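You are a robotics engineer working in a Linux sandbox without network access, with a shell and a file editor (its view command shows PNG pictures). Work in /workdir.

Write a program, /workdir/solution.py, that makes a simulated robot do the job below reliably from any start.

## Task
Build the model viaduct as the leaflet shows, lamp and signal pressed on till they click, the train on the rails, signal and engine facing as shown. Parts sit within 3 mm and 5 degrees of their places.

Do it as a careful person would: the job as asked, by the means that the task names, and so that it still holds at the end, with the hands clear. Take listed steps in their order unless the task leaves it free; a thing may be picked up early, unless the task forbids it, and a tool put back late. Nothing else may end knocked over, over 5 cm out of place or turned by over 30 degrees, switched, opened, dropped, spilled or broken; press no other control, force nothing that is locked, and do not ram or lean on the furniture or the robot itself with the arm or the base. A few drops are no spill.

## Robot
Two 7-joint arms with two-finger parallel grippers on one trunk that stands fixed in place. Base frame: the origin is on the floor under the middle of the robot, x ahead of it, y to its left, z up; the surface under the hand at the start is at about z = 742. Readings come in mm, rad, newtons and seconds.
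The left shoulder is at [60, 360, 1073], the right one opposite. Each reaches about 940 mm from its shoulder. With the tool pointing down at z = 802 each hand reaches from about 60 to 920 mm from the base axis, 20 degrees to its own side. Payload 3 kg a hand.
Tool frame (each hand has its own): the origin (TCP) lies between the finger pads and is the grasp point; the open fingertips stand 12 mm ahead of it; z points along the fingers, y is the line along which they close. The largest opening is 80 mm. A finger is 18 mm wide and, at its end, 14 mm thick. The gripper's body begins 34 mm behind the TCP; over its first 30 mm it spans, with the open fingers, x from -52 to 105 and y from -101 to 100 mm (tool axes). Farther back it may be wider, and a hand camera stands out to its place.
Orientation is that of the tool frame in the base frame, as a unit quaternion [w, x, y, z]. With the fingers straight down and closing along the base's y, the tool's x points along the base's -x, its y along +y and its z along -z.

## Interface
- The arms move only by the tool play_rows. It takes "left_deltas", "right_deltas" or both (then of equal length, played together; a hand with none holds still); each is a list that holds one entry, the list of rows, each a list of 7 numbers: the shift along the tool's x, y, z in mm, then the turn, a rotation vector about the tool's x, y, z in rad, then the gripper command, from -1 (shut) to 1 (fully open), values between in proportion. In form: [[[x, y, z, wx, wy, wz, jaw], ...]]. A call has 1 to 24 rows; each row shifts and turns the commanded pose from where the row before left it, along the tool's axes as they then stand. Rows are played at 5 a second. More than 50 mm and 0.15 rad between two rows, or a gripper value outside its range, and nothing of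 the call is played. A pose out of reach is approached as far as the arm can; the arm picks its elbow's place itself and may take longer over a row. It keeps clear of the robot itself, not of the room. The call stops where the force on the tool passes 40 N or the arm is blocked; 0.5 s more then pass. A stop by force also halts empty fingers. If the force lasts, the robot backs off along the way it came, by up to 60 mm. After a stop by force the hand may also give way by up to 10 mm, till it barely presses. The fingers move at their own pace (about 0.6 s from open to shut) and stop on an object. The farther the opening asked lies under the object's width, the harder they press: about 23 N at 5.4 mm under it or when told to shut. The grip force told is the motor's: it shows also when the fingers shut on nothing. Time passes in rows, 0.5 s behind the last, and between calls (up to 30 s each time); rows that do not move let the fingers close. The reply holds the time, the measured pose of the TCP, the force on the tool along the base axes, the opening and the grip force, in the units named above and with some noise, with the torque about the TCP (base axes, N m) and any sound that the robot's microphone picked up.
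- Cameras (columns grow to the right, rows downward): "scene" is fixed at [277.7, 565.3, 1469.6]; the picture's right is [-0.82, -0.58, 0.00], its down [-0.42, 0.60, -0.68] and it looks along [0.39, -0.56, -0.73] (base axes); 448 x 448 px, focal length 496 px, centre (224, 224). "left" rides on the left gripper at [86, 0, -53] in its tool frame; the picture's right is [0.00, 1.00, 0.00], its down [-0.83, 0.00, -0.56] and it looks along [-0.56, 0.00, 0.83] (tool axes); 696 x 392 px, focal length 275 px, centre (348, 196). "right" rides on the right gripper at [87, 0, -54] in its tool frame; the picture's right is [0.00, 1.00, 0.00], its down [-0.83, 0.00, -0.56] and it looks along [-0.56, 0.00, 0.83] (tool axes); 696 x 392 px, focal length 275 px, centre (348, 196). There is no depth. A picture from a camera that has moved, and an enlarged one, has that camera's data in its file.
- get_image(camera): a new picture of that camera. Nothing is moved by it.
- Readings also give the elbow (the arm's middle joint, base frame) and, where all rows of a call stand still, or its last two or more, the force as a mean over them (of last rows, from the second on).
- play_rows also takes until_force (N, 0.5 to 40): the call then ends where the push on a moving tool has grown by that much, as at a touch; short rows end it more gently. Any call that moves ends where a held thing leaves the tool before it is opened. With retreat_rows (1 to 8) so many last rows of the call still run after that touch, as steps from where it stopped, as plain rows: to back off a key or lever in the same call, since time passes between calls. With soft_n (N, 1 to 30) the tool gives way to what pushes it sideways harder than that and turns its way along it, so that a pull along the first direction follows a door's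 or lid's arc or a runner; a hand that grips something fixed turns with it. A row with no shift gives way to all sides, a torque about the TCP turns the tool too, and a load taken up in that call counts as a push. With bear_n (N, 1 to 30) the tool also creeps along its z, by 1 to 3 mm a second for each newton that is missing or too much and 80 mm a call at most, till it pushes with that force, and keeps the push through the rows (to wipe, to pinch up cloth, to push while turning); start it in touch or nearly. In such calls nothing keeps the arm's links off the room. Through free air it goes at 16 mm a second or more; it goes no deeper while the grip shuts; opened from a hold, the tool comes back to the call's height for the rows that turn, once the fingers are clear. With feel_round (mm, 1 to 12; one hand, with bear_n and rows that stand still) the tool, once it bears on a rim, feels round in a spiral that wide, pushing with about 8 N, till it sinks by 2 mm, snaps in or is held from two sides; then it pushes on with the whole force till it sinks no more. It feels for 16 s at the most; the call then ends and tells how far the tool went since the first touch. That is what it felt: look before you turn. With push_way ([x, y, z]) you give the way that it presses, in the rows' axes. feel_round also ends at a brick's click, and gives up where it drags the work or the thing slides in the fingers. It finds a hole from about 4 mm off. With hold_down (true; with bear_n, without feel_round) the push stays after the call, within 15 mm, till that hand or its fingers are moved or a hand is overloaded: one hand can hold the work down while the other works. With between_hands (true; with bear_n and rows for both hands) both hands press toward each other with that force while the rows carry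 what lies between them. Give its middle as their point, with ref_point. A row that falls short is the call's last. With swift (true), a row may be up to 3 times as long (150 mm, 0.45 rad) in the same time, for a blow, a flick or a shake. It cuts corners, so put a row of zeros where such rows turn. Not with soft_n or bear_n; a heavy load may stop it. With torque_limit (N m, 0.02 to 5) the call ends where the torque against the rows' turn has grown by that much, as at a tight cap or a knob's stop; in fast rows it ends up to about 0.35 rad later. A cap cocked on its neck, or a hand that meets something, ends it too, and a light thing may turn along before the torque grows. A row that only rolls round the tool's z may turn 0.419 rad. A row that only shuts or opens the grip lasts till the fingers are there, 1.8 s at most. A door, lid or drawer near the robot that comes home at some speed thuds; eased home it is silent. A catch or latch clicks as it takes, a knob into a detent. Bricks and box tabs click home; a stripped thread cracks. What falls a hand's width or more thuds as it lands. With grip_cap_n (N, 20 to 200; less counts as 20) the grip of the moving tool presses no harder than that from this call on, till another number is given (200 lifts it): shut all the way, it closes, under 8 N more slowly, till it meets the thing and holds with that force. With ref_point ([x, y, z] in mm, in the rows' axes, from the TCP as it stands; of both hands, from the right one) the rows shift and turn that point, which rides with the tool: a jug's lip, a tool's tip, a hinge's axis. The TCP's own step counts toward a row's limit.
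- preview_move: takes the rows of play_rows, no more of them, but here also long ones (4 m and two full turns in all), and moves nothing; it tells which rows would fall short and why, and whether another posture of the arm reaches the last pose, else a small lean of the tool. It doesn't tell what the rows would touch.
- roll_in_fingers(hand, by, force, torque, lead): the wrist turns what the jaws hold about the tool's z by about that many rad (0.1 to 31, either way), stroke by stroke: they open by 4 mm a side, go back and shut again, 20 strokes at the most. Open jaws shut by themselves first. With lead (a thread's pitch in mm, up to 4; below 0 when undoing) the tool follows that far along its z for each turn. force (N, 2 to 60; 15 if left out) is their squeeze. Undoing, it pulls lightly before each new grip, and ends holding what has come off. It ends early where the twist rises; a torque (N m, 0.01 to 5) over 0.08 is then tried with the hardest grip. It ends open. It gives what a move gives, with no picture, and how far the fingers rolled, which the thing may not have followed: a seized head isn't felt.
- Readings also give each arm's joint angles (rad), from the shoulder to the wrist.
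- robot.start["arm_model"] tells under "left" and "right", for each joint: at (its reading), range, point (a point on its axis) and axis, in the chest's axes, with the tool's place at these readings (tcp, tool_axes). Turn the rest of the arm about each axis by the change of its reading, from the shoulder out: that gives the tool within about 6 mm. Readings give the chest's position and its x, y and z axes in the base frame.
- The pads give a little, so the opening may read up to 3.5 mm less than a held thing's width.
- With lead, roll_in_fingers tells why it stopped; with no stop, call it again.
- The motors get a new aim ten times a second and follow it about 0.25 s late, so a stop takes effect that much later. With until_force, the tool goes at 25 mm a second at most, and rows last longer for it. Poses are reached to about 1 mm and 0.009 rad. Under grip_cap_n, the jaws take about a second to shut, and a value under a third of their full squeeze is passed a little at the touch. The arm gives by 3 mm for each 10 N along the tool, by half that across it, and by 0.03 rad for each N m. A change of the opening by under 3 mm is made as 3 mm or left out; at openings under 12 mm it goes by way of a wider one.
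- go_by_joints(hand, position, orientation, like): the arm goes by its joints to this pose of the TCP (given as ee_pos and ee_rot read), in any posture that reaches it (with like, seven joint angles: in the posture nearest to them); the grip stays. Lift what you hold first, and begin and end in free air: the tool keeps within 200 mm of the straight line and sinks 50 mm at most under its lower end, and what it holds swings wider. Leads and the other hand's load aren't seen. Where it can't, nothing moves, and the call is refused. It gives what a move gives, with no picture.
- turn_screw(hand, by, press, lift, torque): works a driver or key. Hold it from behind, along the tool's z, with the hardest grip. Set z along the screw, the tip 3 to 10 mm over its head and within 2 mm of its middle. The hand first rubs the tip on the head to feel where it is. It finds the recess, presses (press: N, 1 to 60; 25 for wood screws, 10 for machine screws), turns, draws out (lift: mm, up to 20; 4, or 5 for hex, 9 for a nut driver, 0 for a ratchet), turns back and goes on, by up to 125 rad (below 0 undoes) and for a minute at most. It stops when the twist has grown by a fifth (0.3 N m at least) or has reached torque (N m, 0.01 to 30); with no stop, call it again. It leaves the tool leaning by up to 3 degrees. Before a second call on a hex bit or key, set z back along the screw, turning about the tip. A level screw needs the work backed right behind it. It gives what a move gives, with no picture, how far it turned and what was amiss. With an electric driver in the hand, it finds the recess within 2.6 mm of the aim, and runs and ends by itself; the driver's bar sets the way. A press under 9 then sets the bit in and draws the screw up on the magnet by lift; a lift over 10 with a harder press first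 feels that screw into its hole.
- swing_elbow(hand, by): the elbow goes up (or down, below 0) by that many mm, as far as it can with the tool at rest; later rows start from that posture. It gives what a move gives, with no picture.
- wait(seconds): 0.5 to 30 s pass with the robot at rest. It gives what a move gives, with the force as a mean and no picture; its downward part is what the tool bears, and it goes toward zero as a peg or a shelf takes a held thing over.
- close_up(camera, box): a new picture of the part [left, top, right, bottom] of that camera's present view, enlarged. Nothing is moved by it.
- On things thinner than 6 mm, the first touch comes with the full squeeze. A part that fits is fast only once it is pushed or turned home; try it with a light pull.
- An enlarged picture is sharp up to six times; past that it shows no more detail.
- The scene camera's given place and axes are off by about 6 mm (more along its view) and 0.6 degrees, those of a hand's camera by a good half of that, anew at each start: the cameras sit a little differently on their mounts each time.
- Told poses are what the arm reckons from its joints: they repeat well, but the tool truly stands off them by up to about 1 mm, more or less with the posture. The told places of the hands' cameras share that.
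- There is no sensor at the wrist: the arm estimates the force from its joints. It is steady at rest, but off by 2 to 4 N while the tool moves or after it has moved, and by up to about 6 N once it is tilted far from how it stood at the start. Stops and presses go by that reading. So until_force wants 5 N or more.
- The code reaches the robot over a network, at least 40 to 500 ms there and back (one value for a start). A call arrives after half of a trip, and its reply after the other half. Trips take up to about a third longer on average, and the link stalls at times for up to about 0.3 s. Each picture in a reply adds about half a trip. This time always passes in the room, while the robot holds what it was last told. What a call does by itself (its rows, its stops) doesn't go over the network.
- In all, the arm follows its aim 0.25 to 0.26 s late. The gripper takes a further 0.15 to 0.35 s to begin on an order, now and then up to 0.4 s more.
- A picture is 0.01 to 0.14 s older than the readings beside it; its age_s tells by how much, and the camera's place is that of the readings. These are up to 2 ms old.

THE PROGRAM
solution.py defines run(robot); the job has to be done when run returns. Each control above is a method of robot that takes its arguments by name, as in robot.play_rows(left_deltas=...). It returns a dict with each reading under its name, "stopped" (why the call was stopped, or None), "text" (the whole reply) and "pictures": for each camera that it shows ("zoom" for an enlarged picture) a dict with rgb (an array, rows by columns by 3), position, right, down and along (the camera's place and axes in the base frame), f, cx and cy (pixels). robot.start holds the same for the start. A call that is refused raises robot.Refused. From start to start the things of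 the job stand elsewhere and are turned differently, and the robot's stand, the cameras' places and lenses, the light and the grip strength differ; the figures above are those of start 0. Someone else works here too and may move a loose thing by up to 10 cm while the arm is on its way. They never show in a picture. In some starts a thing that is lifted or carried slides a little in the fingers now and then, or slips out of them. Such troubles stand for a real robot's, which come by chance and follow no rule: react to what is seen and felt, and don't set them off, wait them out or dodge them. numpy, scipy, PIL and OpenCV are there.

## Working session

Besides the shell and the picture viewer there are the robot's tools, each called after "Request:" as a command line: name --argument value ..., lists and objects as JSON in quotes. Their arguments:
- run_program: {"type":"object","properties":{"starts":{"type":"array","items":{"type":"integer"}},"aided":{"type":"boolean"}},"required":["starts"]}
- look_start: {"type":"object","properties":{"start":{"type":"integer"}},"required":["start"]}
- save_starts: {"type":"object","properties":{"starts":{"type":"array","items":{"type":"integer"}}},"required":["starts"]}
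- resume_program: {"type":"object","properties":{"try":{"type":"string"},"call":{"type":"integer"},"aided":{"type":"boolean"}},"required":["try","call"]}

Start 0 reads:
time: 0.0
left_ee_pos: [677.4, 154.4, 1075.4]
left_ee_rot: [0.0, 0.0, 1.0, 0.0]
left_force: [0.0, 0.0, 0.0]
left_wrist_torque: [0.0, 0.0, 0.0]
left_finger_gap: 80.0
left_finger_force: 0.0
left_joint angles: [0.227, 0.314, 0.11, 1.639, -0.035, 1.192, 0.344]
left_elbow: [228.9, 311.9, 1347.9]
right_ee_pos: [533.7, -370.2, 1004.5]
right_ee_rot: [0.001, 0.0, 1.0, 0.0]
right_force: [0.0, 0.0, 0.0]
right_wrist_torque: [0.0, 0.0, 0.0]
right_finger_gap: 80.0
right_finger_force: 0.1
right_joint angles: [-0.028, -0.134, 0.007, 2.409, 0.0, 0.866, -0.021]
right_elbow: [98.9, -361.0, 1396.9]
chest position: [-0.1, 0.0, 1073.1]
chest axes: [[1.0, -0.0002, 0.0], [0.0002, 1.0, 0.0], [0.0, 0.0, 1.0]]
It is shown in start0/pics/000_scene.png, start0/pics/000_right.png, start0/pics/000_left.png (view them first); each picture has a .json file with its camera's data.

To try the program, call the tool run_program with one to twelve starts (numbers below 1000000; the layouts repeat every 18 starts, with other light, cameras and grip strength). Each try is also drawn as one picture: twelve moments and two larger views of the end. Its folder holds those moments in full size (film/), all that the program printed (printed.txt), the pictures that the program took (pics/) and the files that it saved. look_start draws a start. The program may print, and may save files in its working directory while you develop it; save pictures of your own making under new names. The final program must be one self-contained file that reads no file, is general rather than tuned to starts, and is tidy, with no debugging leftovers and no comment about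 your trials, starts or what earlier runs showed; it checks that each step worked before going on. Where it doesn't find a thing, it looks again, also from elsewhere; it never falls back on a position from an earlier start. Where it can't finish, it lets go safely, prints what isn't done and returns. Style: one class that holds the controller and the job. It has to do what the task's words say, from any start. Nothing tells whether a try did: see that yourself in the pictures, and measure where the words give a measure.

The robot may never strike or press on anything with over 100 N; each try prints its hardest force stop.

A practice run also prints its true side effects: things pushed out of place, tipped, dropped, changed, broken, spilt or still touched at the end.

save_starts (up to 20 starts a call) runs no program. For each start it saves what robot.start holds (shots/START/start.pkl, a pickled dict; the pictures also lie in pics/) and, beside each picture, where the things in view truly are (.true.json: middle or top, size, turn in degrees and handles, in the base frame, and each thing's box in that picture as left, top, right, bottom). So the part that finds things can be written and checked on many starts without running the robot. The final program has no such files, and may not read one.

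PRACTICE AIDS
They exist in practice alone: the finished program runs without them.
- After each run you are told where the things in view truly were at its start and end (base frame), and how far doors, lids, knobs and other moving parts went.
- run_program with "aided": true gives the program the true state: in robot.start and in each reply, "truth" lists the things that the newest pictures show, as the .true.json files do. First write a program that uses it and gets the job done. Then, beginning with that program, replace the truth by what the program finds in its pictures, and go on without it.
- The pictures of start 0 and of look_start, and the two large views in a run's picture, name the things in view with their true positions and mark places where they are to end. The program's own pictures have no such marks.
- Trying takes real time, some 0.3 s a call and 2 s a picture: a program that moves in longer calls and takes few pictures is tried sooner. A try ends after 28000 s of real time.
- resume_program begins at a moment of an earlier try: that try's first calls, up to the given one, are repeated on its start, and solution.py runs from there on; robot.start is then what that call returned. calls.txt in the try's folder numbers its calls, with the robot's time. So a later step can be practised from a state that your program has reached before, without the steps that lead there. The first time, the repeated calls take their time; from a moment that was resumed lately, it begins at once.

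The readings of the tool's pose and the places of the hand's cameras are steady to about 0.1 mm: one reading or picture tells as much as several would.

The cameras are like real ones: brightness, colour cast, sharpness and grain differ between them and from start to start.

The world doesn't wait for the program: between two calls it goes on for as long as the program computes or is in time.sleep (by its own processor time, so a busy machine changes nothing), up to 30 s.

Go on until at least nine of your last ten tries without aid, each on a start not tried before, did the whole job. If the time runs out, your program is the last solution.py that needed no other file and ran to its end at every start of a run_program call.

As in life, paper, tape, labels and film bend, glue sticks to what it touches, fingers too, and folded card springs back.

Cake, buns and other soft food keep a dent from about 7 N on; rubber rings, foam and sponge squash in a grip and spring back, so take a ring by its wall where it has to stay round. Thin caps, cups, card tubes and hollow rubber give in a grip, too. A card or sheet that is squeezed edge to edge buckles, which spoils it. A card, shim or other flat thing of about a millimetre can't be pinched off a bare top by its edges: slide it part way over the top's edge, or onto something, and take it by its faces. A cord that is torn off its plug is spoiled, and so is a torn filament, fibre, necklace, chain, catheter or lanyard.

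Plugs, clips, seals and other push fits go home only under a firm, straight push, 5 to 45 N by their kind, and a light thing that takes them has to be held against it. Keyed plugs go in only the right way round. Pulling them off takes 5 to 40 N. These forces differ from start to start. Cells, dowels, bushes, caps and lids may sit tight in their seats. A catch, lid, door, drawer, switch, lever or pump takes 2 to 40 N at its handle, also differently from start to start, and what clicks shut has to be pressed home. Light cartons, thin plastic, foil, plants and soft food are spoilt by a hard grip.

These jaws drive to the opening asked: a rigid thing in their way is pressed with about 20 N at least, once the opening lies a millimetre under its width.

```bash
cd /workdir; ls -laR . | head -50; nproc; free -g; python3 -c "import cv2, scipy, numpy, sys; print(cv2.__version__, scipy.__version__, numpy.__version__, sys.version)"; for f in start0/pics/*.json; do echo $f; cat $f; echo; done
```

```text
.:
total 16
drwxr-xr-x  4 agent agent 4096 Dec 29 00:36 .
drwxr-xr-x 22 root  root  4096 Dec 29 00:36 ..
drwxr-xr-x  2 agent agent 4096 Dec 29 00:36 pics
drwxr-xr-x  3 agent agent 4096 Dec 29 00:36 start0

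./pics:
total 8
drwxr-xr-x 2 agent agent 4096 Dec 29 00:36 .
drwxr-xr-x 4 agent agent 4096 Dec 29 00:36 ..

./start0:
total 12
drwxr-xr-x 3 agent agent 4096 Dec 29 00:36 .
drwxr-xr-x 4 agent agent 4096 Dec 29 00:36 ..
drwxr-xr-x 2 agent agent 4096 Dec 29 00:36 pics

./start0/pics:
total 1236
drwxr-xr-x 2 agent agent   4096 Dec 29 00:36 .
drwxr-xr-x 3 agent agent   4096 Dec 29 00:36 ..
-rw-r--r-- 1 agent agent    194 Jan  1  1970 000_left.json
-rw-r--r-- 1 agent agent 483411 Jan  1  1970 000_left.png
-rw-r--r-- 1 agent agent    193 Jan  1  1970 000_right.json
-rw-r--r-- 1 agent agent 410233 Jan  1  1970 000_right.png
-rw-r--r-- 1 agent agent    197 Jan  1  1970 000_scene.json
-rw-r--r-- 1 agent agent 341485 Jan  1  1970 000_scene.png
2
               total        used        free      shared  buff/cache   available
Mem:               3           0           3           0           0           3
Swap:              0           0           0
4.12.0 1.16.1 2.3.5 3.13.15 (main, Aug  5 2026, 12:25:43) [GCC 15.3.0]
start0/pics/000_left.json
{"position": [591.5, 154.3, 1128.4], "right": [-0.0008, 1.0, -0.0004], "down": [0.8273, 0.0009, 0.5617], "along": [0.5617, 0.0001, -0.8273], "f": 274.7, "cx": 348.0, "cy": 196.0, "age_s": 0.028}
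start0/pics/000_right.json
{"position": [447.7, -369.9, 1057.8], "right": [0.0004, 1.0, -0.0006], "down": [0.8261, -0.0, 0.5636], "along": [0.5636, -0.0007, -0.8261], "f": 274.7, "cx": 348.0, "cy": 196.0, "age_s": 0.022}
start0/pics/000_scene.json
{"position": [277.7, 565.3, 1469.6], "right": [-0.8174, -0.5761, 0.0], "down": [-0.4207, 0.5969, -0.6831], "along": [0.3935, -0.5584, -0.7303], "f": 496.1, "cx": 224.0, "cy": 224.0, "age_s": 0.047}
```

View /workdir/start0/pics/000_scene.png

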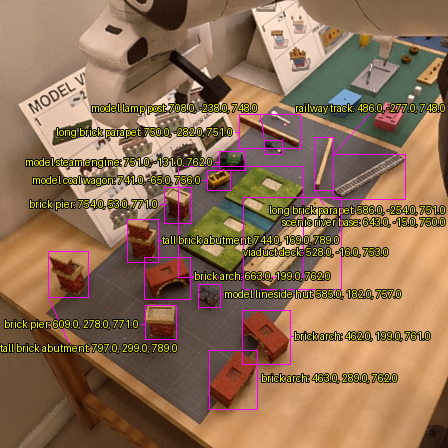

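View /workdir/start0/pics/000_right.png

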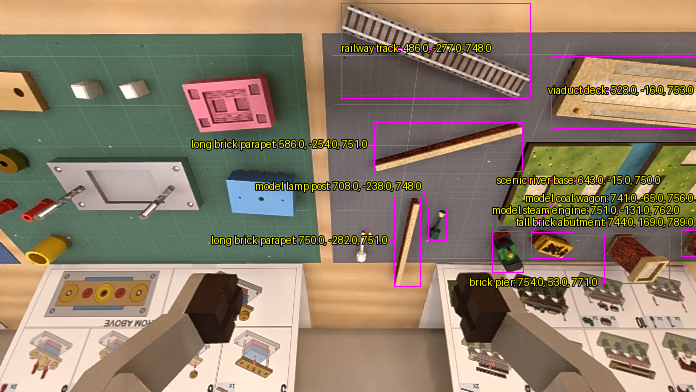

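View /workdir/start0/pics/000_left.png

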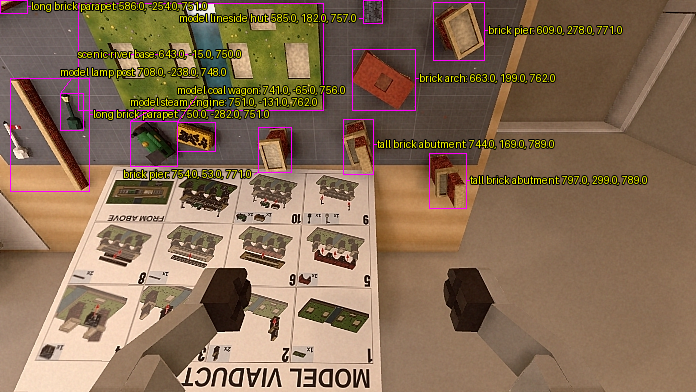

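Request:
save_starts --starts '[0,1,2,3,4,5,6,7,8,9,10,11,12,13,14,15,16,17]'

```text
shots/0: start.pkl, pics/000_scene.true.json, pics/000_right.true.json, pics/000_left.true.json
shots/1: start.pkl, pics/000_scene.true.json, pics/000_right.true.json, pics/000_left.true.json
shots/2: start.pkl, pics/000_scene.true.json, pics/000_right.true.json, pics/000_left.true.json
shots/3: start.pkl, pics/000_scene.true.json, pics/000_right.true.json, pics/000_left.true.json
shots/4: start.pkl, pics/000_scene.true.json, pics/000_right.true.json, pics/000_left.true.json
shots/5: start.pkl, pics/000_scene.true.json, pics/000_right.true.json, pics/000_left.true.json
shots/6: start.pkl, pics/000_scene.true.json, pics/000_right.true.json, pics/000_left.true.json
shots/7: start.pkl, pics/000_scene.true.json, pics/000_right.true.json, pics/000_left.true.json
shots/8: start.pkl, pics/000_scene.true.json, pics/000_right.true.json, pics/000_left.true.json
shots/9: start.pkl, pics/000_scene.true.json, pics/000_right.true.json, pics/000_left.true.json
shots/10: start.pkl, pics/000_scene.true.json, pics/000_right.true.json, pics/000_left.true.json
shots/11: start.pkl, pics/000_scene.true.json, pics/000_right.true.json, pics/000_left.true.json
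shots/12: start.pkl, pics/000_scene.true.json, pics/000_right.true.json, pics/000_left.true.json
shots/13: start.pkl, pics/000_scene.true.json, pics/000_right.true.json, pics/000_left.true.json
shots/14: start.pkl, pics/000_scene.true.json, pics/000_right.true.json, pics/000_left.true.json
shots/15: start.pkl, pics/000_scene.true.json, pics/000_right.true.json, pics/000_left.true.json
shots/16: start.pkl, pics/000_scene.true.json, pics/000_right.true.json, pics/000_left.true.json
shots/17: start.pkl, pics/000_scene.true.json, pics/000_right.true.json, pics/000_left.true.json
```

Request:
look_start --start 1

```text
time: 0.0
left_ee_pos: [485.0, 14.9, 1066.1]
left_ee_rot: [-0.001, 0.0, 1.0, 0.0]
left_force: [0.0, 0.0, 0.0]
left_wrist_torque: [0.0, 0.0, 0.0]
left_finger_gap: 80.1
left_finger_force: 0.1
left_joint angles: [0.539, 0.005, 0.143, 2.075, 0.0, 1.061, 0.682]
left_elbow: [125.0, 307.0, 1389.0]
right_ee_pos: [379.2, -368.8, 1055.7]
right_ee_rot: [0.0, 0.0, 1.0, 0.0]
right_force: [0.0, 0.0, 0.0]
right_wrist_torque: [0.0, 0.0, 0.0]
right_finger_gap: 80.1
right_finger_force: 0.0
right_joint angles: [-0.082, -0.726, 0.052, 2.77, 0.038, 1.1, -0.061]
right_elbow: [-87.9, -344.0, 1364.0]
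chest position: [-0.0, 0.1, 1073.1]
chest axes: [[1.0, 0.0, 0.0], [0.0, 1.0, 0.0], [0.0, 0.0, 1.0]]
pictures: runs/002_start1/pics/000_scene.png, runs/002_start1/pics/000_right.png, runs/002_start1/pics/000_left.png
```

```bash
cd /workdir; ls -R shots/0 runs; cat shots/0/pics/000_scene.true.json; echo; cat shots/0/pics/000_right.true.json; echo; python3 -c "
import pickle
s=pickle.load(open('shots/0/start.pkl','rb'))
for k,v in s.items():
    if k=='pictures':
        for c,p in v.items(): print(c,{a:(b.shape if a=='rgb' else b) for a,b in p.items()})
    else: print(k,v)
"; pip list 2>/dev/null
```

```text
runs:
002_start1

runs/002_start1:
pics

runs/002_start1/pics:
000_left.json
000_left.png
000_right.json
000_right.png
000_scene.json
000_scene.png

shots/0:
pics
start.pkl

shots/0/pics:
000_left.json
000_left.png
000_left.true.json
000_right.json
000_right.png
000_right.true.json
000_scene.json
000_scene.png
000_scene.true.json
{"time_s": 0.0, "things": [{"name": "scenic river base", "centre": [643.0, -15.0, 750.0], "size": [270.0, 120.0, 16.0], "yaw": -90.0, "tilt": 0, "foot_top_z": [742.0, 758.0], "box": [178, 166, 303, 277]}, {"name": "tall brick abutment", "centre": [797.0, 299.0, 789.0], "size": [30.0, 44.0, 94.0], "yaw": 100.0, "tilt": 0, "foot_top_z": [742.0, 836.0], "box": [48, 251, 88, 297]}, {"name": "brick pier", "centre": [609.0, 278.0, 771.0], "size": [28.0, 44.0, 59.0], "yaw": -57.0, "tilt": 0, "foot_top_z": [742.0, 801.0], "box": [145, 305, 176, 339]}, {"name": "long brick parapet", "centre": [586.0, -254.0, 751.0], "size": [170.0, 8.0, 18.0], "yaw": -73.0, "tilt": 0, "foot_top_z": [742.0, 760.0], "box": [314, 137, 333, 190]}, {"name": "tall brick abutment", "centre": [744.0, 169.0, 789.0], "size": [30.0, 44.0, 94.0], "yaw": 107.0, "tilt": 0, "foot_top_z":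 [742.0, 836.0], "box": [127, 219, 158, 262]}, {"name": "brick pier", "centre": [754.0, 53.0, 771.0], "size": [28.0, 44.0, 59.0], "yaw": -85.0, "tilt": 0, "foot_top_z": [742.0, 801.0], "box": [164, 187, 191, 223]}, {"name": "long brick parapet", "centre": [750.0, -282.0, 751.0], "size": [170.0, 8.0, 18.0], "yaw": -3.0, "tilt": 0, "foot_top_z": [742.0, 761.0], "box": [239, 114, 300, 148]}, {"name": "brick arch", "centre": [463.0, 289.0, 762.0], "size": [69.0, 36.0, 40.0], "yaw": 89.0, "tilt": 6, "foot_top_z": [740.0, 783.0], "box": [209, 350, 257, 409]}, {"name": "brick arch", "centre": [462.0, 199.0, 761.0], "size": [69.0, 36.0, 40.0], "yaw": 165.0, "tilt": 2, "foot_top_z": [740.0, 782.0], "box": [242, 310, 290, 364]}, {"name": "brick arch", "centre": [663.0, 199.0, 762.0], "size": [69.0, 36.0, 40.0], "yaw": 60.0, "tilt": 0, "foot_top_z": [742.0, 782.0], "box": [144, 257, 190, 299]}, {"name": "viaduct deck", "centre": [528.0, -16.0, 753.0], "size": [242.0, 58.0, 22.0], "yaw": -95.0, "tilt": 0, "foot_top_z": [742.0, 764.0], "box": [243, 197, 341, 289]}, {"name": "railway track", "centre": [486.0, -277.0, 748.0], "size": [200.0, 24.0, 12.0], "yaw": -108.0, "tilt": 0, "foot_top_z": [742.0, 753.0], "box": [333, 154, 405, 199]}, {"name": "model steam engine", "centre": [751.0, -131.0, 762.0], "size": [54.0, 25.0, 39.0], "yaw": -152.0, "tilt": 0, "foot_top_z": [742.0, 781.0], "box": [219, 151, 245, 170]}, {"name": "model coal wagon", "centre": [741.0, -65.0, 756.0], "size": [44.0, 24.0, 27.0], "yaw": -110.0, "tilt": 0, "foot_top_z": [742.0, 769.0], "box": [207, 170, 230, 190]}, {"name": "model lineside hut", "centre": [585.0, 182.0, 757.0], "size": [30.0, 20.0, 31.0], "yaw": 4.0, "tilt": 0, "foot_top_z": [742.0, 773.0], "box": [198, 284, 220, 307]}, {"name": "model lamp post",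 "centre": [708.0, -238.0, 748.0], "size": [15.0, 15.0, 49.0], "yaw": 172.0, "tilt": 94, "foot_top_z": [739.0, 758.0], "box": [264, 140, 282, 154]}]}
{"time_s": 0.0, "things": [{"name": "scenic river base", "centre": [643.0, -15.0, 750.0], "size": [270.0, 120.0, 16.0], "yaw": -90.0, "tilt": 0, "foot_top_z": [742.0, 758.0], "box": [497, 141, 696, 225]}, {"name": "tall brick abutment", "centre": [797.0, 299.0, 789.0], "size": [30.0, 44.0, 94.0], "yaw": 100.0, "tilt": 0, "foot_top_z": [742.0, 836.0]}, {"name": "brick pier", "centre": [609.0, 278.0, 771.0], "size": [28.0, 44.0, 59.0], "yaw": -57.0, "tilt": 0, "foot_top_z": [742.0, 801.0]}, {"name": "long brick parapet", "centre": [586.0, -254.0, 751.0], "size": [170.0, 8.0, 18.0], "yaw": -73.0, "tilt": 0, "foot_top_z": [742.0, 760.0], "box": [374, 122, 522, 171]}, {"name": "tall brick abutment", "centre": [744.0, 169.0, 789.0], "size": [30.0, 44.0, 94.0], "yaw": 107.0, "tilt": 0, "foot_top_z": [742.0, 836.0], "box": [681, 230, 696, 256]}, {"name": "brick pier", "centre": [754.0, 53.0, 771.0], "size": [28.0, 44.0, 59.0], "yaw": -85.0, "tilt": 0, "foot_top_z": [742.0, 801.0], "box": [604, 233, 669, 283]}, {"name": "long brick parapet", "centre": [750.0, -282.0, 751.0], "size": [170.0, 8.0, 18.0], "yaw": -3.0, "tilt": 0, "foot_top_z": [742.0, 761.0], "box": [394, 197, 420, 286]}, {"name": "brick arch", "centre": [463.0, 289.0, 762.0], "size": [69.0, 36.0, 40.0], "yaw": 89.0, "tilt": 6, "foot_top_z": [740.0, 783.0]}, {"name": "brick arch", "centre": [462.0, 199.0, 761.0], "size": [69.0, 36.0, 40.0], "yaw": 165.0, "tilt": 2, "foot_top_z": [740.0, 782.0]}, {"name": "brick arch", "centre": [663.0, 199.0, 762.0], "size": [69.0, 36.0, 40.0], "yaw": 60.0, "tilt": 0, "foot_top_z": [742.0, 782.0]}, {"name": "viaduct deck", "centre": [528.0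, -16.0, 753.0], "size": [242.0, 58.0, 22.0], "yaw": -95.0, "tilt": 0, "foot_top_z": [742.0, 764.0], "box": [551, 56, 696, 128]}, {"name": "railway track", "centre": [486.0, -277.0, 748.0], "size": [200.0, 24.0, 12.0], "yaw": -108.0, "tilt": 0, "foot_top_z": [742.0, 753.0], "box": [341, 3, 530, 98]}, {"name": "model steam engine", "centre": [751.0, -131.0, 762.0], "size": [54.0, 25.0, 39.0], "yaw": -152.0, "tilt": 0, "foot_top_z": [742.0, 781.0], "box": [492, 231, 523, 272]}, {"name": "model coal wagon", "centre": [741.0, -65.0, 756.0], "size": [44.0, 24.0, 27.0], "yaw": -110.0, "tilt": 0, "foot_top_z": [742.0, 769.0], "box": [531, 232, 573, 258]}, {"name": "model lineside hut", "centre": [585.0, 182.0, 757.0], "size": [30.0, 20.0, 31.0], "yaw": 4.0, "tilt": 0, "foot_top_z": [742.0, 773.0]}, {"name": "model lamp post", "centre": [708.0, -238.0, 748.0], "size": [15.0, 15.0, 49.0], "yaw": 172.0, "tilt": 94, "foot_top_z": [739.0, 758.0], "box": [428, 209, 446, 240]}]}
stopped None
text time: 0.0
left_ee_pos: [677.4, 154.4, 1075.4]
left_ee_rot: [0.0, 0.0, 1.0, 0.0]
left_force: [0.0, 0.0, 0.0]
left_wrist_torque: [0.0, 0.0, 0.0]
left_finger_gap: 80.0
left_finger_force: 0.0
left_joint angles: [0.227, 0.314, 0.11, 1.639, -0.035, 1.192, 0.344]
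left_elbow: [228.9, 311.9, 1347.9]
right_ee_pos: [533.7, -370.2, 1004.5]
right_ee_rot: [0.001, 0.0, 1.0, 0.0]
right_force: [0.0, 0.0, 0.0]
right_wrist_torque: [0.0, 0.0, 0.0]
right_finger_gap: 80.0
right_finger_force: 0.1
right_joint angles: [-0.028, -0.134, 0.007, 2.409, 0.0, 0.866, -0.021]
right_elbow: [98.9, -361.0, 1396.9]
chest position: [-0.1, 0.0, 1073.1]
chest axes: [[1.0, -0.0002, 0.0], [0.0002, 1.0, 0.0], [0.0, 0.0, 1.0]]
time 0.0
left_ee_pos [677.4, 154.4, 1075.4]
left_ee_rot [0.0, 0.0, 1.0, 0.0]
left_force [0.0, 0.0, 0.0]
left_wrist_torque [0.0, 0.0, 0.0]
left_finger_gap 80.0
left_finger_force 0.0
left_joint angles [0.227, 0.314, 0.11, 1.639, -0.035, 1.192, 0.344]
left_elbow [228.9, 311.9, 1347.9]
right_ee_pos [533.7, -370.2, 1004.5]
right_ee_rot [0.001, 0.0, 1.0, 0.0]
right_force [0.0, 0.0, 0.0]
right_wrist_torque [0.0, 0.0, 0.0]
right_finger_gap 80.0
right_finger_force 0.1
right_joint angles [-0.028, -0.134, 0.007, 2.409, 0.0, 0.866, -0.021]
right_elbow [98.9, -361.0, 1396.9]
chest position [-0.1, 0.0, 1073.1]
chest axes [[1.0, -0.0002, 0.0], [0.0002, 1.0, 0.0], [0.0, 0.0, 1.0]]
scene {'position': array([ 277.7,  565.3, 1469.6]), 'right': array([-0.8174, -0.5761,  0.    ]), 'down': array([-0.4207,  0.5969, -0.6831]), 'along': array([ 0.3935, -0.5584, -0.7303]), 'f': 496.1, 'cx': 224.0, 'cy': 224.0, 'age_s': 0.047, 'rgb': (448, 448, 3)}
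right {'position': array([ 447.7, -369.9, 1057.8]), 'right': array([ 4.e-04,  1.e+00, -6.e-04]), 'down': array([ 0.8261, -0.    ,  0.5636]), 'along': array([ 5.636e-01, -7.000e-04, -8.261e-01]), 'f': 274.7, 'cx': 348.0, 'cy': 196.0, 'age_s': 0.022, 'rgb': (392, 696, 3)}
left {'position': array([ 591.5,  154.3, 1128.4]), 'right': array([-8.e-04,  1.e+00, -4.e-04]), 'down': array([0.8273, 0.0009, 0.5617]), 'along': array([ 5.617e-01,  1.000e-04, -8.273e-01]), 'f': 274.7, 'cx': 348.0, 'cy': 196.0, 'age_s': 0.028, 'rgb': (392, 696, 3)}
arm_model {'left': {'at': [0.22619, 0.31381, 0.10926, 1.63852, -0.03578, 1.19206, 0.344], 'range': [[-2.86234, 2.86234], [-1.72788, 1.72788], [-2.86234, 2.86234], [0.10472, 3.03687], [-2.86234, 2.86234], [-0.57596, 3.12414], [-3.64774, 2.07694]], 'point': [[60.0, 360.0, 0.0], [60.0, 360.0, 0.0], [155.1, 338.1, 300.6], [229.1, 311.9, 275.3], [594.6, 184.2, 209.6], [594.6, 184.2, 209.6], [677.4, 154.6, 102.5]], 'axis': [[0.0, 0.0, -1.0], [0.2243, 0.9745, 0.0], [-0.3008, 0.0692, -0.9512], [0.324, 0.9455, -0.0337], [-0.8746, 0.3129, 0.3705], [0.3367, 0.9416, -0.0005], [0.0008, 0.0002, 1.0]], 'slides': [False, False, False, False, False, False, False], 'tcp': [677.3, 154.6, 2.5], 'tool_axes': [[-1.0, -0.0005, 0.0008], [-0.0005, 1.0, -0.0002], [-0.0008, -0.0002, -1.0]]}, 'right': {'at': [-0.02845, -0.13387, 0.0075, 2.40855, 0.0007, 0.86568, -0.02112], 'range': [[-2.86234, 2.86234], [-1.72788, 1.72788], [-2.86234, 2.86234], [0.10472, 3.03687], [-2.86234, 2.86234], [-0.57596, 3.12414], [-3.64774, 2.07694]], 'point': [[60.0, -360.0, 0.0], [60.0, -360.0, 0.0], [17.8, -358.8, 313.2], [99.6, -360.5, 324.2], [445.6, -368.0, 138.6], [445.6, -368.0, 138.6], [533.7, -369.9, 31.7]], 'axis': [[0.0, 0.0, 1.0], [0.0285, 0.9996, 0.0], [-0.1335, 0.0038, 0.991], [0.021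, 0.9998, -0.001], [0.7622, -0.0167, -0.6471], [0.0215, 0.9998, -0.0004], [0.0013, -0.0005, -1.0]], 'slides': [False, False, False, False, False, False, False], 'tcp': [533.9, -370.0, -68.3], 'tool_axes': [[-1.0, 0.0005, -0.0013], [0.0005, 1.0, -0.0005], [0.0013, -0.0005, -1.0]]}}
```

View /workdir/runs/002_start1/pics/000_scene.png

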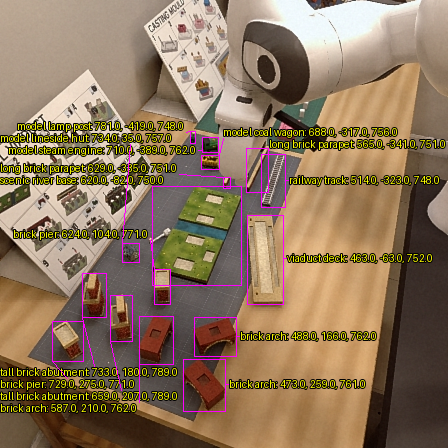

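View /workdir/runs/002_start1/pics/000_left.png

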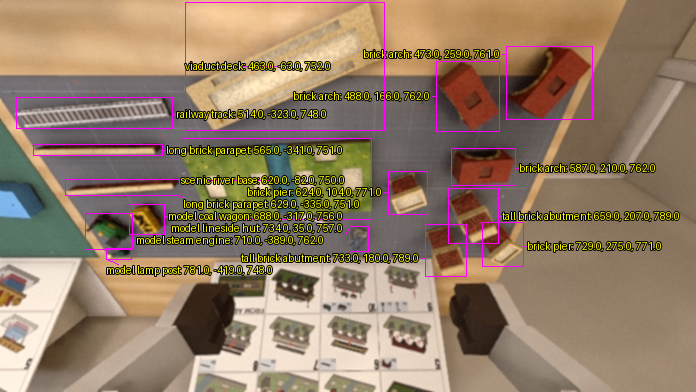

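```bash
cd /workdir; cat > tab.py <<'E'
import json,pickle
for s in range(18):
    st=pickle.load(open(f'shots/{s}/start.pkl','rb'))
    print('== ',s, st['left_ee_pos'], st['right_ee_pos'], st['chest position'], st['pictures']['scene']['position'], st['pictures']['scene']['f'], st['pictures']['left']['f'])
    t=json.load(open(f'shots/{s}/pics/000_scene.true.json'))['things']
    for x in sorted(t,key=lambda x:x['name']):
        print('  %-22s'%x['name'],x['centre'],x['size'],x['yaw'],x['tilt'],x['foot_top_z'], {k:v for k,v in x.items() if k not in('name','centre','size','yaw','tilt','foot_top_z','box')} or '')
E
python3 tab.py | head -150; python3 - <<'E'
import pickle,numpy as np
from PIL import Image
ims=[pickle.load(open(f'/workdir/shots/{s}/start.pkl','rb'))['pictures']['scene']['rgb'] for s in range(18)]
import os; os.makedirs('/workdir/v',exist_ok=True)
for k in range(2):
    Image.fromarray(np.vstack([np.hstack(ims[9*k+3*i:9*k+3*i+3]) for i in range(3)])).save(f'/workdir/v/scenes{k}.png')
E
```

```text
==  0 [677.4, 154.4, 1075.4] [533.7, -370.2, 1004.5] [-0.1, 0.0, 1073.1] [ 277.7  565.3 1469.6] 496.1 274.7
  brick arch             [463.0, 289.0, 762.0] [69.0, 36.0, 40.0] 89.0 6 [740.0, 783.0] 
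  brick arch             [462.0, 199.0, 761.0] [69.0, 36.0, 40.0] 165.0 2 [740.0, 782.0] 
  brick arch             [663.0, 199.0, 762.0] [69.0, 36.0, 40.0] 60.0 0 [742.0, 782.0] 
  brick pier             [609.0, 278.0, 771.0] [28.0, 44.0, 59.0] -57.0 0 [742.0, 801.0] 
  brick pier             [754.0, 53.0, 771.0] [28.0, 44.0, 59.0] -85.0 0 [742.0, 801.0] 
  long brick parapet     [586.0, -254.0, 751.0] [170.0, 8.0, 18.0] -73.0 0 [742.0, 760.0] 
  long brick parapet     [750.0, -282.0, 751.0] [170.0, 8.0, 18.0] -3.0 0 [742.0, 761.0] 
  model coal wagon       [741.0, -65.0, 756.0] [44.0, 24.0, 27.0] -110.0 0 [742.0, 769.0] 
  model lamp post        [708.0, -238.0, 748.0] [15.0, 15.0, 49.0] 172.0 94 [739.0, 758.0] 
  model lineside hut     [585.0, 182.0, 757.0] [30.0, 20.0, 31.0] 4.0 0 [742.0, 773.0] 
  model steam engine     [751.0, -131.0, 762.0] [54.0, 25.0, 39.0] -152.0 0 [742.0, 781.0] 
  railway track          [486.0, -277.0, 748.0] [200.0, 24.0, 12.0] -108.0 0 [742.0, 753.0] 
  scenic river base      [643.0, -15.0, 750.0] [270.0, 120.0, 16.0] -90.0 0 [742.0, 758.0] 
  tall brick abutment    [797.0, 299.0, 789.0] [30.0, 44.0, 94.0] 100.0 0 [742.0, 836.0] 
  tall brick abutment    [744.0, 169.0, 789.0] [30.0, 44.0, 94.0] 107.0 0 [742.0, 836.0] 
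  viaduct deck           [528.0, -16.0, 753.0] [242.0, 58.0, 22.0] -95.0 0 [742.0, 764.0] 
==  1 [485.0, 14.9, 1066.1] [379.2, -368.8, 1055.7] [-0.0, 0.1, 1073.1] [ 331.3  581.  1521.9] 460.9 274.7
  brick arch             [473.0, 259.0, 761.0] [69.0, 36.0, 40.0] -29.0 2 [740.0, 782.0] 
  brick arch             [488.0, 166.0, 762.0] [69.0, 36.0, 40.0] 42.0 0 [742.0, 782.0] 
  brick arch             [587.0, 210.0, 762.0] [69.0, 36.0, 40.0] -86.0 0 [742.0, 782.0] 
  brick pier             [729.0, 275.0, 771.0] [28.0, 44.0, 59.0] 61.0 0 [742.0, 801.0] 
  brick pier             [624.0, 104.0, 771.0] [28.0, 44.0, 59.0] 24.0 0 [742.0, 801.0] 
  long brick parapet     [565.0, -341.0, 751.0] [170.0, 8.0, 18.0] -89.0 0 [742.0, 760.0] 
  long brick parapet     [629.0, -335.0, 751.0] [170.0, 8.0, 18.0] -85.0 0 [742.0, 760.0] 
  model coal wagon       [688.0, -317.0, 756.0] [44.0, 24.0, 27.0] -170.0 0 [742.0, 769.0] 
  model lamp post        [781.0, -419.0, 748.0] [15.0, 15.0, 49.0] -71.0 94 [739.0, 758.0] 
  model lineside hut     [734.0, 35.0, 757.0] [30.0, 20.0, 31.0] -25.0 0 [742.0, 773.0] 
  model steam engine     [710.0, -389.0, 762.0] [54.0, 25.0, 39.0] -139.0 0 [742.0, 781.0] 
  railway track          [514.0, -323.0, 748.0] [200.0, 24.0, 12.0] -85.0 0 [742.0, 753.0] 
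  scenic river base      [620.0, -82.0, 750.0] [270.0, 120.0, 16.0] -86.0 0 [742.0, 758.0] 
  tall brick abutment    [733.0, 180.0, 789.0] [30.0, 44.0, 94.0] -156.0 0 [742.0, 836.0] 
  tall brick abutment    [659.0, 207.0, 789.0] [30.0, 44.0, 94.0] -148.0 0 [742.0, 836.0] 
  viaduct deck           [463.0, -63.0, 752.0] [242.0, 58.0, 22.0] -68.0 1 [739.0, 765.0] 
==  2 [603.2, 129.7, 1077.3] [528.5, -304.9, 1070.3] [-0.0, 0.1, 1072.9] [ 326.1  298.7 2055. ] 564.9 274.7
  brick arch             [683.0, 235.0, 762.0] [69.0, 36.0, 40.0] -77.0 0 [742.0, 782.0] 
  brick arch             [562.0, 117.0, 761.0] [69.0, 36.0, 40.0] -124.0 2 [740.0, 782.0] 
  brick arch             [785.0, 260.0, 762.0] [69.0, 36.0, 40.0] 49.0 0 [742.0, 782.0] 
  brick pier             [840.0, 78.0, 771.0] [28.0, 44.0, 59.0] -19.0 0 [742.0, 801.0] 
  brick pier             [907.0, 275.0, 771.0] [28.0, 44.0, 59.0] 17.0 5 [740.0, 802.0] 
  long brick parapet     [651.0, -338.0, 751.0] [170.0, 8.0, 18.0] -89.0 0 [742.0, 760.0] 
  long brick parapet     [686.0, -303.0, 751.0] [170.0, 8.0, 18.0] -95.0 0 [742.0, 760.0] 
  model coal wagon       [783.0, -250.0, 756.0] [44.0, 24.0, 27.0] 129.0 0 [742.0, 769.0] 
  model lamp post        [834.0, -293.0, 748.0] [15.0, 15.0, 49.0] 86.0 94 [739.0, 758.0] 
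  model lineside hut     [677.0, 143.0, 757.0] [30.0, 20.0, 31.0] -13.0 0 [742.0, 773.0] 
  model steam engine     [851.0, -194.0, 762.0] [54.0, 25.0, 39.0] 66.0 0 [742.0, 781.0] 
  railway track          [603.0, -325.0, 748.0] [200.0, 24.0, 12.0] -91.0 0 [742.0, 753.0] 
  scenic river base      [743.0, -65.0, 750.0] [270.0, 120.0, 16.0] -90.0 0 [742.0, 758.0] 
  tall brick abutment    [773.0, 170.0, 789.0] [30.0, 44.0, 94.0] 5.0 0 [742.0, 836.0] 
  tall brick abutment    [867.0, 197.0, 789.0] [30.0, 44.0, 94.0] 7.0 0 [742.0, 836.0] 
  viaduct deck           [559.0, -52.0, 752.0] [242.0, 58.0, 22.0] -135.0 1 [739.0, 765.0] 
==  3 [552.7, 162.2, 1005.4] [460.7, -294.1, 1073.8] [-0.1, 0.1, 1072.9] [ 274.1  775.7 1154.1] 599.9 274.7
  brick arch             [473.0, 300.0, 762.0] [69.0, 36.0, 40.0] -67.0 0 [742.0, 782.0] 
  brick arch             [508.0, 200.0, 762.0] [69.0, 36.0, 40.0] -92.0 0 [742.0, 782.0] 
  brick arch             [605.0, 336.0, 762.0] [69.0, 36.0, 40.0] 176.0 0 [742.0, 782.0] 
  brick pier             [607.0, 200.0, 771.0] [28.0, 44.0, 59.0] -82.0 0 [742.0, 801.0] 
  brick pier             [681.0, 210.0, 771.0] [28.0, 44.0, 59.0] 140.0 0 [742.0, 801.0] 
  long brick parapet     [633.0, -287.0, 751.0] [170.0, 8.0, 18.0] -90.0 0 [742.0, 760.0] 
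  long brick parapet     [587.0, -336.0, 751.0] [170.0, 8.0, 18.0] -93.0 0 [742.0, 761.0] 
  model coal wagon       [760.0, -372.0, 756.0] [44.0, 24.0, 27.0] 115.0 0 [742.0, 769.0] 
  model lamp post        [710.0, -303.0, 748.0] [15.0, 15.0, 49.0] 53.0 94 [739.0, 758.0] 
  model lineside hut     [513.0, 95.0, 757.0] [30.0, 20.0, 31.0] -22.0 0 [742.0, 773.0] 
  model steam engine     [702.0, -245.0, 762.0] [54.0, 25.0, 39.0] 148.0 0 [742.0, 781.0] 
  railway track          [472.0, -326.0, 748.0] [200.0, 24.0, 12.0] 129.0 0 [742.0, 753.0] 
  scenic river base      [671.0, -27.0, 750.0] [270.0, 120.0, 16.0] -73.0 0 [742.0, 758.0] 
  tall brick abutment    [697.0, 276.0, 789.0] [30.0, 44.0, 94.0] 68.0 0 [742.0, 836.0] 
  tall brick abutment    [609.0, 273.0, 789.0] [30.0, 44.0, 94.0] -108.0 0 [742.0, 836.0] 
  viaduct deck           [525.0, -91.0, 753.0] [242.0, 58.0, 22.0] -89.0 0 [742.0, 764.0] 
==  4 [631.0, 229.7, 1034.9] [540.4, -208.7, 986.7] [0.0, -0.1, 1073.0] [ 114.3  634.4 1457.7] 554.0 274.7
  brick arch             [508.0, 410.0, 762.0] [69.0, 36.0, 40.0] -87.0 0 [742.0, 782.0] 
  brick arch             [509.0, 302.0, 762.0] [69.0, 36.0, 40.0] 106.0 0 [742.0, 782.0] 
  brick arch             [601.0, 365.0, 762.0] [69.0, 36.0, 40.0] -79.0 0 [742.0, 782.0] 
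  brick pier             [743.0, 238.0, 771.0] [28.0, 44.0, 59.0] 174.0 0 [742.0, 801.0] 
  brick pier             [688.0, 369.0, 771.0] [28.0, 44.0, 59.0] -44.0 0 [742.0, 801.0] 
  long brick parapet     [530.0, -180.0, 751.0] [170.0, 8.0, 18.0] -98.0 0 [742.0, 760.0] 
  long brick parapet     [648.0, -170.0, 751.0] [170.0, 8.0, 18.0] -86.0 0 [742.0, 760.0] 
  model coal wagon       [689.0, -261.0, 756.0] [44.0, 24.0, 27.0] 83.0 0 [742.0, 769.0] 
  model lamp post        [773.0, 46.0, 750.0] [15.0, 15.0, 49.0] 180.0 90 [742.0, 757.0] 
  model lineside hut     [686.0, 287.0, 757.0] [30.0, 20.0, 31.0] 19.0 0 [742.0, 773.0] 
  model steam engine     [590.0, -294.0, 762.0] [54.0, 25.0, 39.0] -4.0 0 [742.0, 781.0] 
  railway track          [471.0, -167.0, 748.0] [200.0, 24.0, 12.0] -89.0 0 [742.0, 753.0] 
  scenic river base      [640.0, 75.0, 750.0] [270.0, 120.0, 16.0] 93.0 0 [742.0, 758.0] 
  tall brick abutment    [773.0, 371.0, 789.0] [30.0, 44.0, 94.0] -140.0 0 [742.0, 836.0] 
  tall brick abutment    [608.0, 457.0, 789.0] [30.0, 44.0, 94.0] 85.0 0 [742.0, 836.0] 
  viaduct deck           [521.0, 83.0, 753.0] [242.0, 58.0, 22.0] -91.0 0 [742.0, 764.0] 
==  5 [615.3, 111.6, 987.1] [488.1, -389.9, 980.9] [-0.1, 0.0, 1073.3] [  40.  -887.1 2244.8] 615.4 274.7
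  brick arch             [472.0, 310.0, 761.0] [69.0, 36.0, 40.0] -32.0 2 [740.0, 782.0] 
  brick arch             [458.0, 180.0, 761.0] [69.0, 36.0, 40.0] -33.0 2 [740.0, 782.0] 
  brick arch             [576.0, 298.0, 762.0] [69.0, 36.0, 40.0] -91.0 0 [742.0, 782.0] 
  brick pier             [695.0, 188.0, 771.0] [28.0, 44.0, 59.0] 177.0 0 [742.0, 801.0] 
  brick pier             [752.0, 180.0, 771.0] [28.0, 44.0, 59.0] -168.0 0 [742.0, 801.0] 
  long brick parapet     [556.0, -229.0, 751.0] [170.0, 8.0, 18.0] -91.0 0 [742.0, 760.0] 
  long brick parapet     [728.0, -360.0, 751.0] [170.0, 8.0, 18.0] -12.0 0 [742.0, 760.0] 
  model coal wagon       [708.0, -271.0, 756.0] [44.0, 24.0, 27.0] 157.0 0 [742.0, 769.0] 
  model lamp post        [780.0, -281.0, 748.0] [15.0, 15.0, 49.0] 52.0 94 [739.0, 758.0] 
  model lineside hut     [563.0, 207.0, 757.0] [30.0, 20.0, 31.0] -157.0 0 [742.0, 773.0] 
  model steam engine     [721.0, -209.0, 762.0] [54.0, 25.0, 39.0] -152.0 0 [742.0, 781.0] 
  railway track          [474.0, -259.0, 748.0] [200.0, 24.0, 12.0] -109.0 0 [742.0, 753.0] 
  scenic river base      [643.0, -15.0, 750.0] [270.0, 120.0, 16.0] -90.0 0 [742.0, 758.0] 
  tall brick abutment    [787.0, 290.0, 789.0] [30.0, 44.0, 94.0] -161.0 0 [742.0, 836.0] 
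  tall brick abutment    [626.0, 187.0, 789.0] [30.0, 44.0, 94.0] -111.0 0 [742.0, 836.0] 
  viaduct deck           [535.0, 0.0, 753.0] [242.0, 58.0, 22.0] -87.0 0 [742.0, 764.0] 
==  6 [613.0, 38.1, 1076.3] [495.8, -357.1, 1022.6] [-0.1, -0.0, 1073.0] [ 105.5 -883.  2261.9] 615.4 274.7
  brick arch             [512.0, 195.0, 761.0] [69.0, 36.0, 40.0] -167.0 2 [740.0, 782.0] 
  brick arch             [514.0, 110.0, 762.0] [69.0, 36.0, 40.0] 99.0 5 [740.0, 784.0] 
  brick arch             [666.0, 203.0, 762.0] [69.0, 36.0, 40.0] -177.0 0 [742.0, 782.0] 
  brick pier             [714.0, 271.0, 771.0] [28.0, 44.0, 59.0] 13.0 0 [742.0, 801.0] 
  brick pier             [682.0, 148.0, 771.0] [28.0, 44.0, 59.0] -84.0 0 [742.0, 801.0] 
  long brick parapet     [599.0, -364.0, 751.0] [170.0, 8.0, 18.0] 84.0 0 [742.0, 760.0] 
  long brick parapet     [727.0, -268.0, 751.0] [170.0, 8.0, 18.0] -171.0 0 [742.0, 760.0] 
  model coal wagon       [539.0, -242.0, 756.0] [44.0, 24.0, 27.0] 81.0 0 [742.0, 769.0] 
  model lamp post        [720.0, -353.0, 748.0] [15.0, 15.0, 49.0] -58.0 94 [739.0, 758.0] 
  model lineside hut     [526.0, 261.0, 757.0] [30.0, 20.0, 31.0] 153.0 0 [742.0, 773.0] 
  model steam engine     [810.0, -347.0, 762.0] [54.0, 25.0, 39.0] 41.0 0 [742.0, 781.0] 
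  railway track          [515.0, -389.0, 748.0] [200.0, 24.0, 12.0] 64.0 2 [740.0, 755.0] 
  scenic river base      [707.0, -87.0, 750.0] [270.0, 120.0, 16.0] -86.0 0 [742.0, 758.0] 
  tall brick abutment    [778.0, 295.0, 789.0] [30.0, 44.0, 94.0] -142.0 0 [742.0, 836.0] 
  tall brick abutment    [764.0, 191.0, 789.0] [30.0, 44.0, 94.0] -121.0 0 [742.0, 836.0] 
  viaduct deck           [527.0, -78.0, 752.0] [242.0, 58.0, 22.0] -60.0 1 [739.0, 765.0] 
==  7 [537.3, 104.1, 984.7] [441.5, -269.7, 1069.3] [-0.2, -0.1, 1072.9] [ 388.5  684.5 1527.6] 538.3 274.7
  brick arch             [579.0, 305.0, 762.0] [69.0, 36.0, 40.0] 47.0 0 [742.0, 782.0] 
  brick arch             [577.0, 224.0, 761.0] [69.0, 36.0, 40.0] 16.0 2 [740.0, 782.0] 
  brick arch             [680.0, 284.0, 762.0] [69.0, 36.0, 40.0] -53.0 0 [742.0, 782.0] 
  brick pier             [843.0, 328.0, 771.0] [28.0, 44.0, 59.0] -101.0 0 [742.0, 801.0] 
  brick pier             [756.0, 288.0, 771.0] [28.0, 44.0, 59.0] -160.0 0 [742.0, 801.0] 
  long brick parapet     [641.0, -234.0, 751.0] [170.0, 8.0, 18.0] 89.0 0 [742.0, 760.0] 
  long brick parapet     [676.0, -221.0, 751.0] [170.0, 8.0, 18.0] -91.0 0 [742.0, 760.0] 
  model coal wagon       [740.0, -145.0, 756.0] [44.0, 24.0, 27.0] -178.0 0 [742.0, 769.0] 
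  model lamp post        [838.0, -328.0, 748.0] [15.0, 15.0, 49.0] 146.0 94 [739.0, 758.0] 
  model lineside hut     [839.0, -90.0, 757.0] [30.0, 20.0, 31.0] -64.0 0 [742.0, 773.0] 
  model steam engine     [754.0, -231.0, 762.0] [54.0, 25.0, 39.0] 127.0 0 [742.0, 781.0] 
  railway track          [603.0, -225.0, 748.0] [200.0, 24.0, 12.0] -91.0 0 [742.0, 753.0] 
  scenic river base      [735.0, 39.0, 750.0] [270.0, 120.0, 16.0] -94.0 0 [742.0, 758.0] 
  tall brick abutment    [719.0, 403.0, 789.0] [30.0, 44.0, 94.0] 2.0 0 [742.0, 836.0] 
  tall brick abutment    [834.0, 251.0, 789.0] [30.0, 44.0, 94.0] -141.0 0 [742.0, 836.0] 
  viaduct deck           [613.0, 35.0, 753.0] [242.0, 58.0, 22.0] -90.0 0 [742.0, 764.0] 
==  8 [506.5, 119.6, 1032.1] [500.7, -323.9, 990.6] [-0.1, -0.1, 1073.0] [ 470.2  616.3 1401.9] 471.9 274.7
  brick arch             [574.0, 259.0, 762.0] [69.0, 36.0, 40.0] -84.0 0 [742.0, 782.0] 
  brick arch             [516.0, 165.0, 761.0] [69.0, 36.0, 40.0] 147.0 2 [740.0, 782.0] 
  brick arch             [655.0, 220.0, 762.0] [69.0, 36.0, 40.0] -44.0 0 [742.0, 782.0] 
  brick pier             [784.0, 175.0, 771.0] [28.0, 44.0, 59.0] -43.0 0 [742.0, 801.0] 
  brick pier             [746.0, 247.0, 771.0] [28.0, 44.0, 59.0] 59.0 0 [742.0, 801.0] 
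  long brick parapet     [692.0, -307.0, 751.0] [170.0, 8.0, 18.0] -112.0 0 [742.0, 760.0] 
  long brick parapet     [853.0, -358.0, 751.0] [170.0, 8.0, 18.0] -178.0 1 [740.0, 762.0] 
  model coal wagon       [770.0, -273.0, 756.0] [44.0, 24.0, 27.0] 35.0 0 [742.0, 769.0] 
  model lamp post        [777.0, -406.0, 748.0] [15.0, 15.0, 49.0] -75.0 94 [739.0, 758.0] 
  model lineside hut     [635.0, 124.0, 757.0] [30.0, 20.0, 31.0] 29.0 0 [742.0, 773.0] 
  model steam engine     [802.0, -70.0, 762.0] [54.0, 25.0, 39.0] 8.0 0 [742.0, 781.0] 
  railway track          [525.0, -355.0, 748.0] [200.0, 24.0, 12.0] -113.0 0 [742.0, 753.0] 
  scenic river base      [687.0, -72.0, 750.0] [270.0, 120.0, 16.0] -88.0 0 [742.0, 758.0] Traceback (most recent call last):
  File "/workdir/tab.py", line 7, in <module>
    print('  %-22s'%x['name'],x['centre'],x['size'],x['yaw'],x['tilt'],x['foot_top_z'], {k:v for k,v in x.items() if k not in('name','centre','size','yaw','tilt','foot_top_z','box')} or '')
    ~~~~~^^^^^^^^^^^^^^^^^^^^^^^^^^^^^^^^^^^^^^^^^^^^^^^^^^^^^^^^^^^^^^^^^^^^^^^^^^^^^^^^^^^^^^^^^^^^^^^^^^^^^^^^^^^^^^^^^^^^^^^^^^^^^^^^^^^^^^^^^^^^^^^^^^^^^^^^^^^^^^^^^^^^^^^^^^^^^^^^^^^^
BrokenPipeError: [Errno 32] Broken pipe
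```

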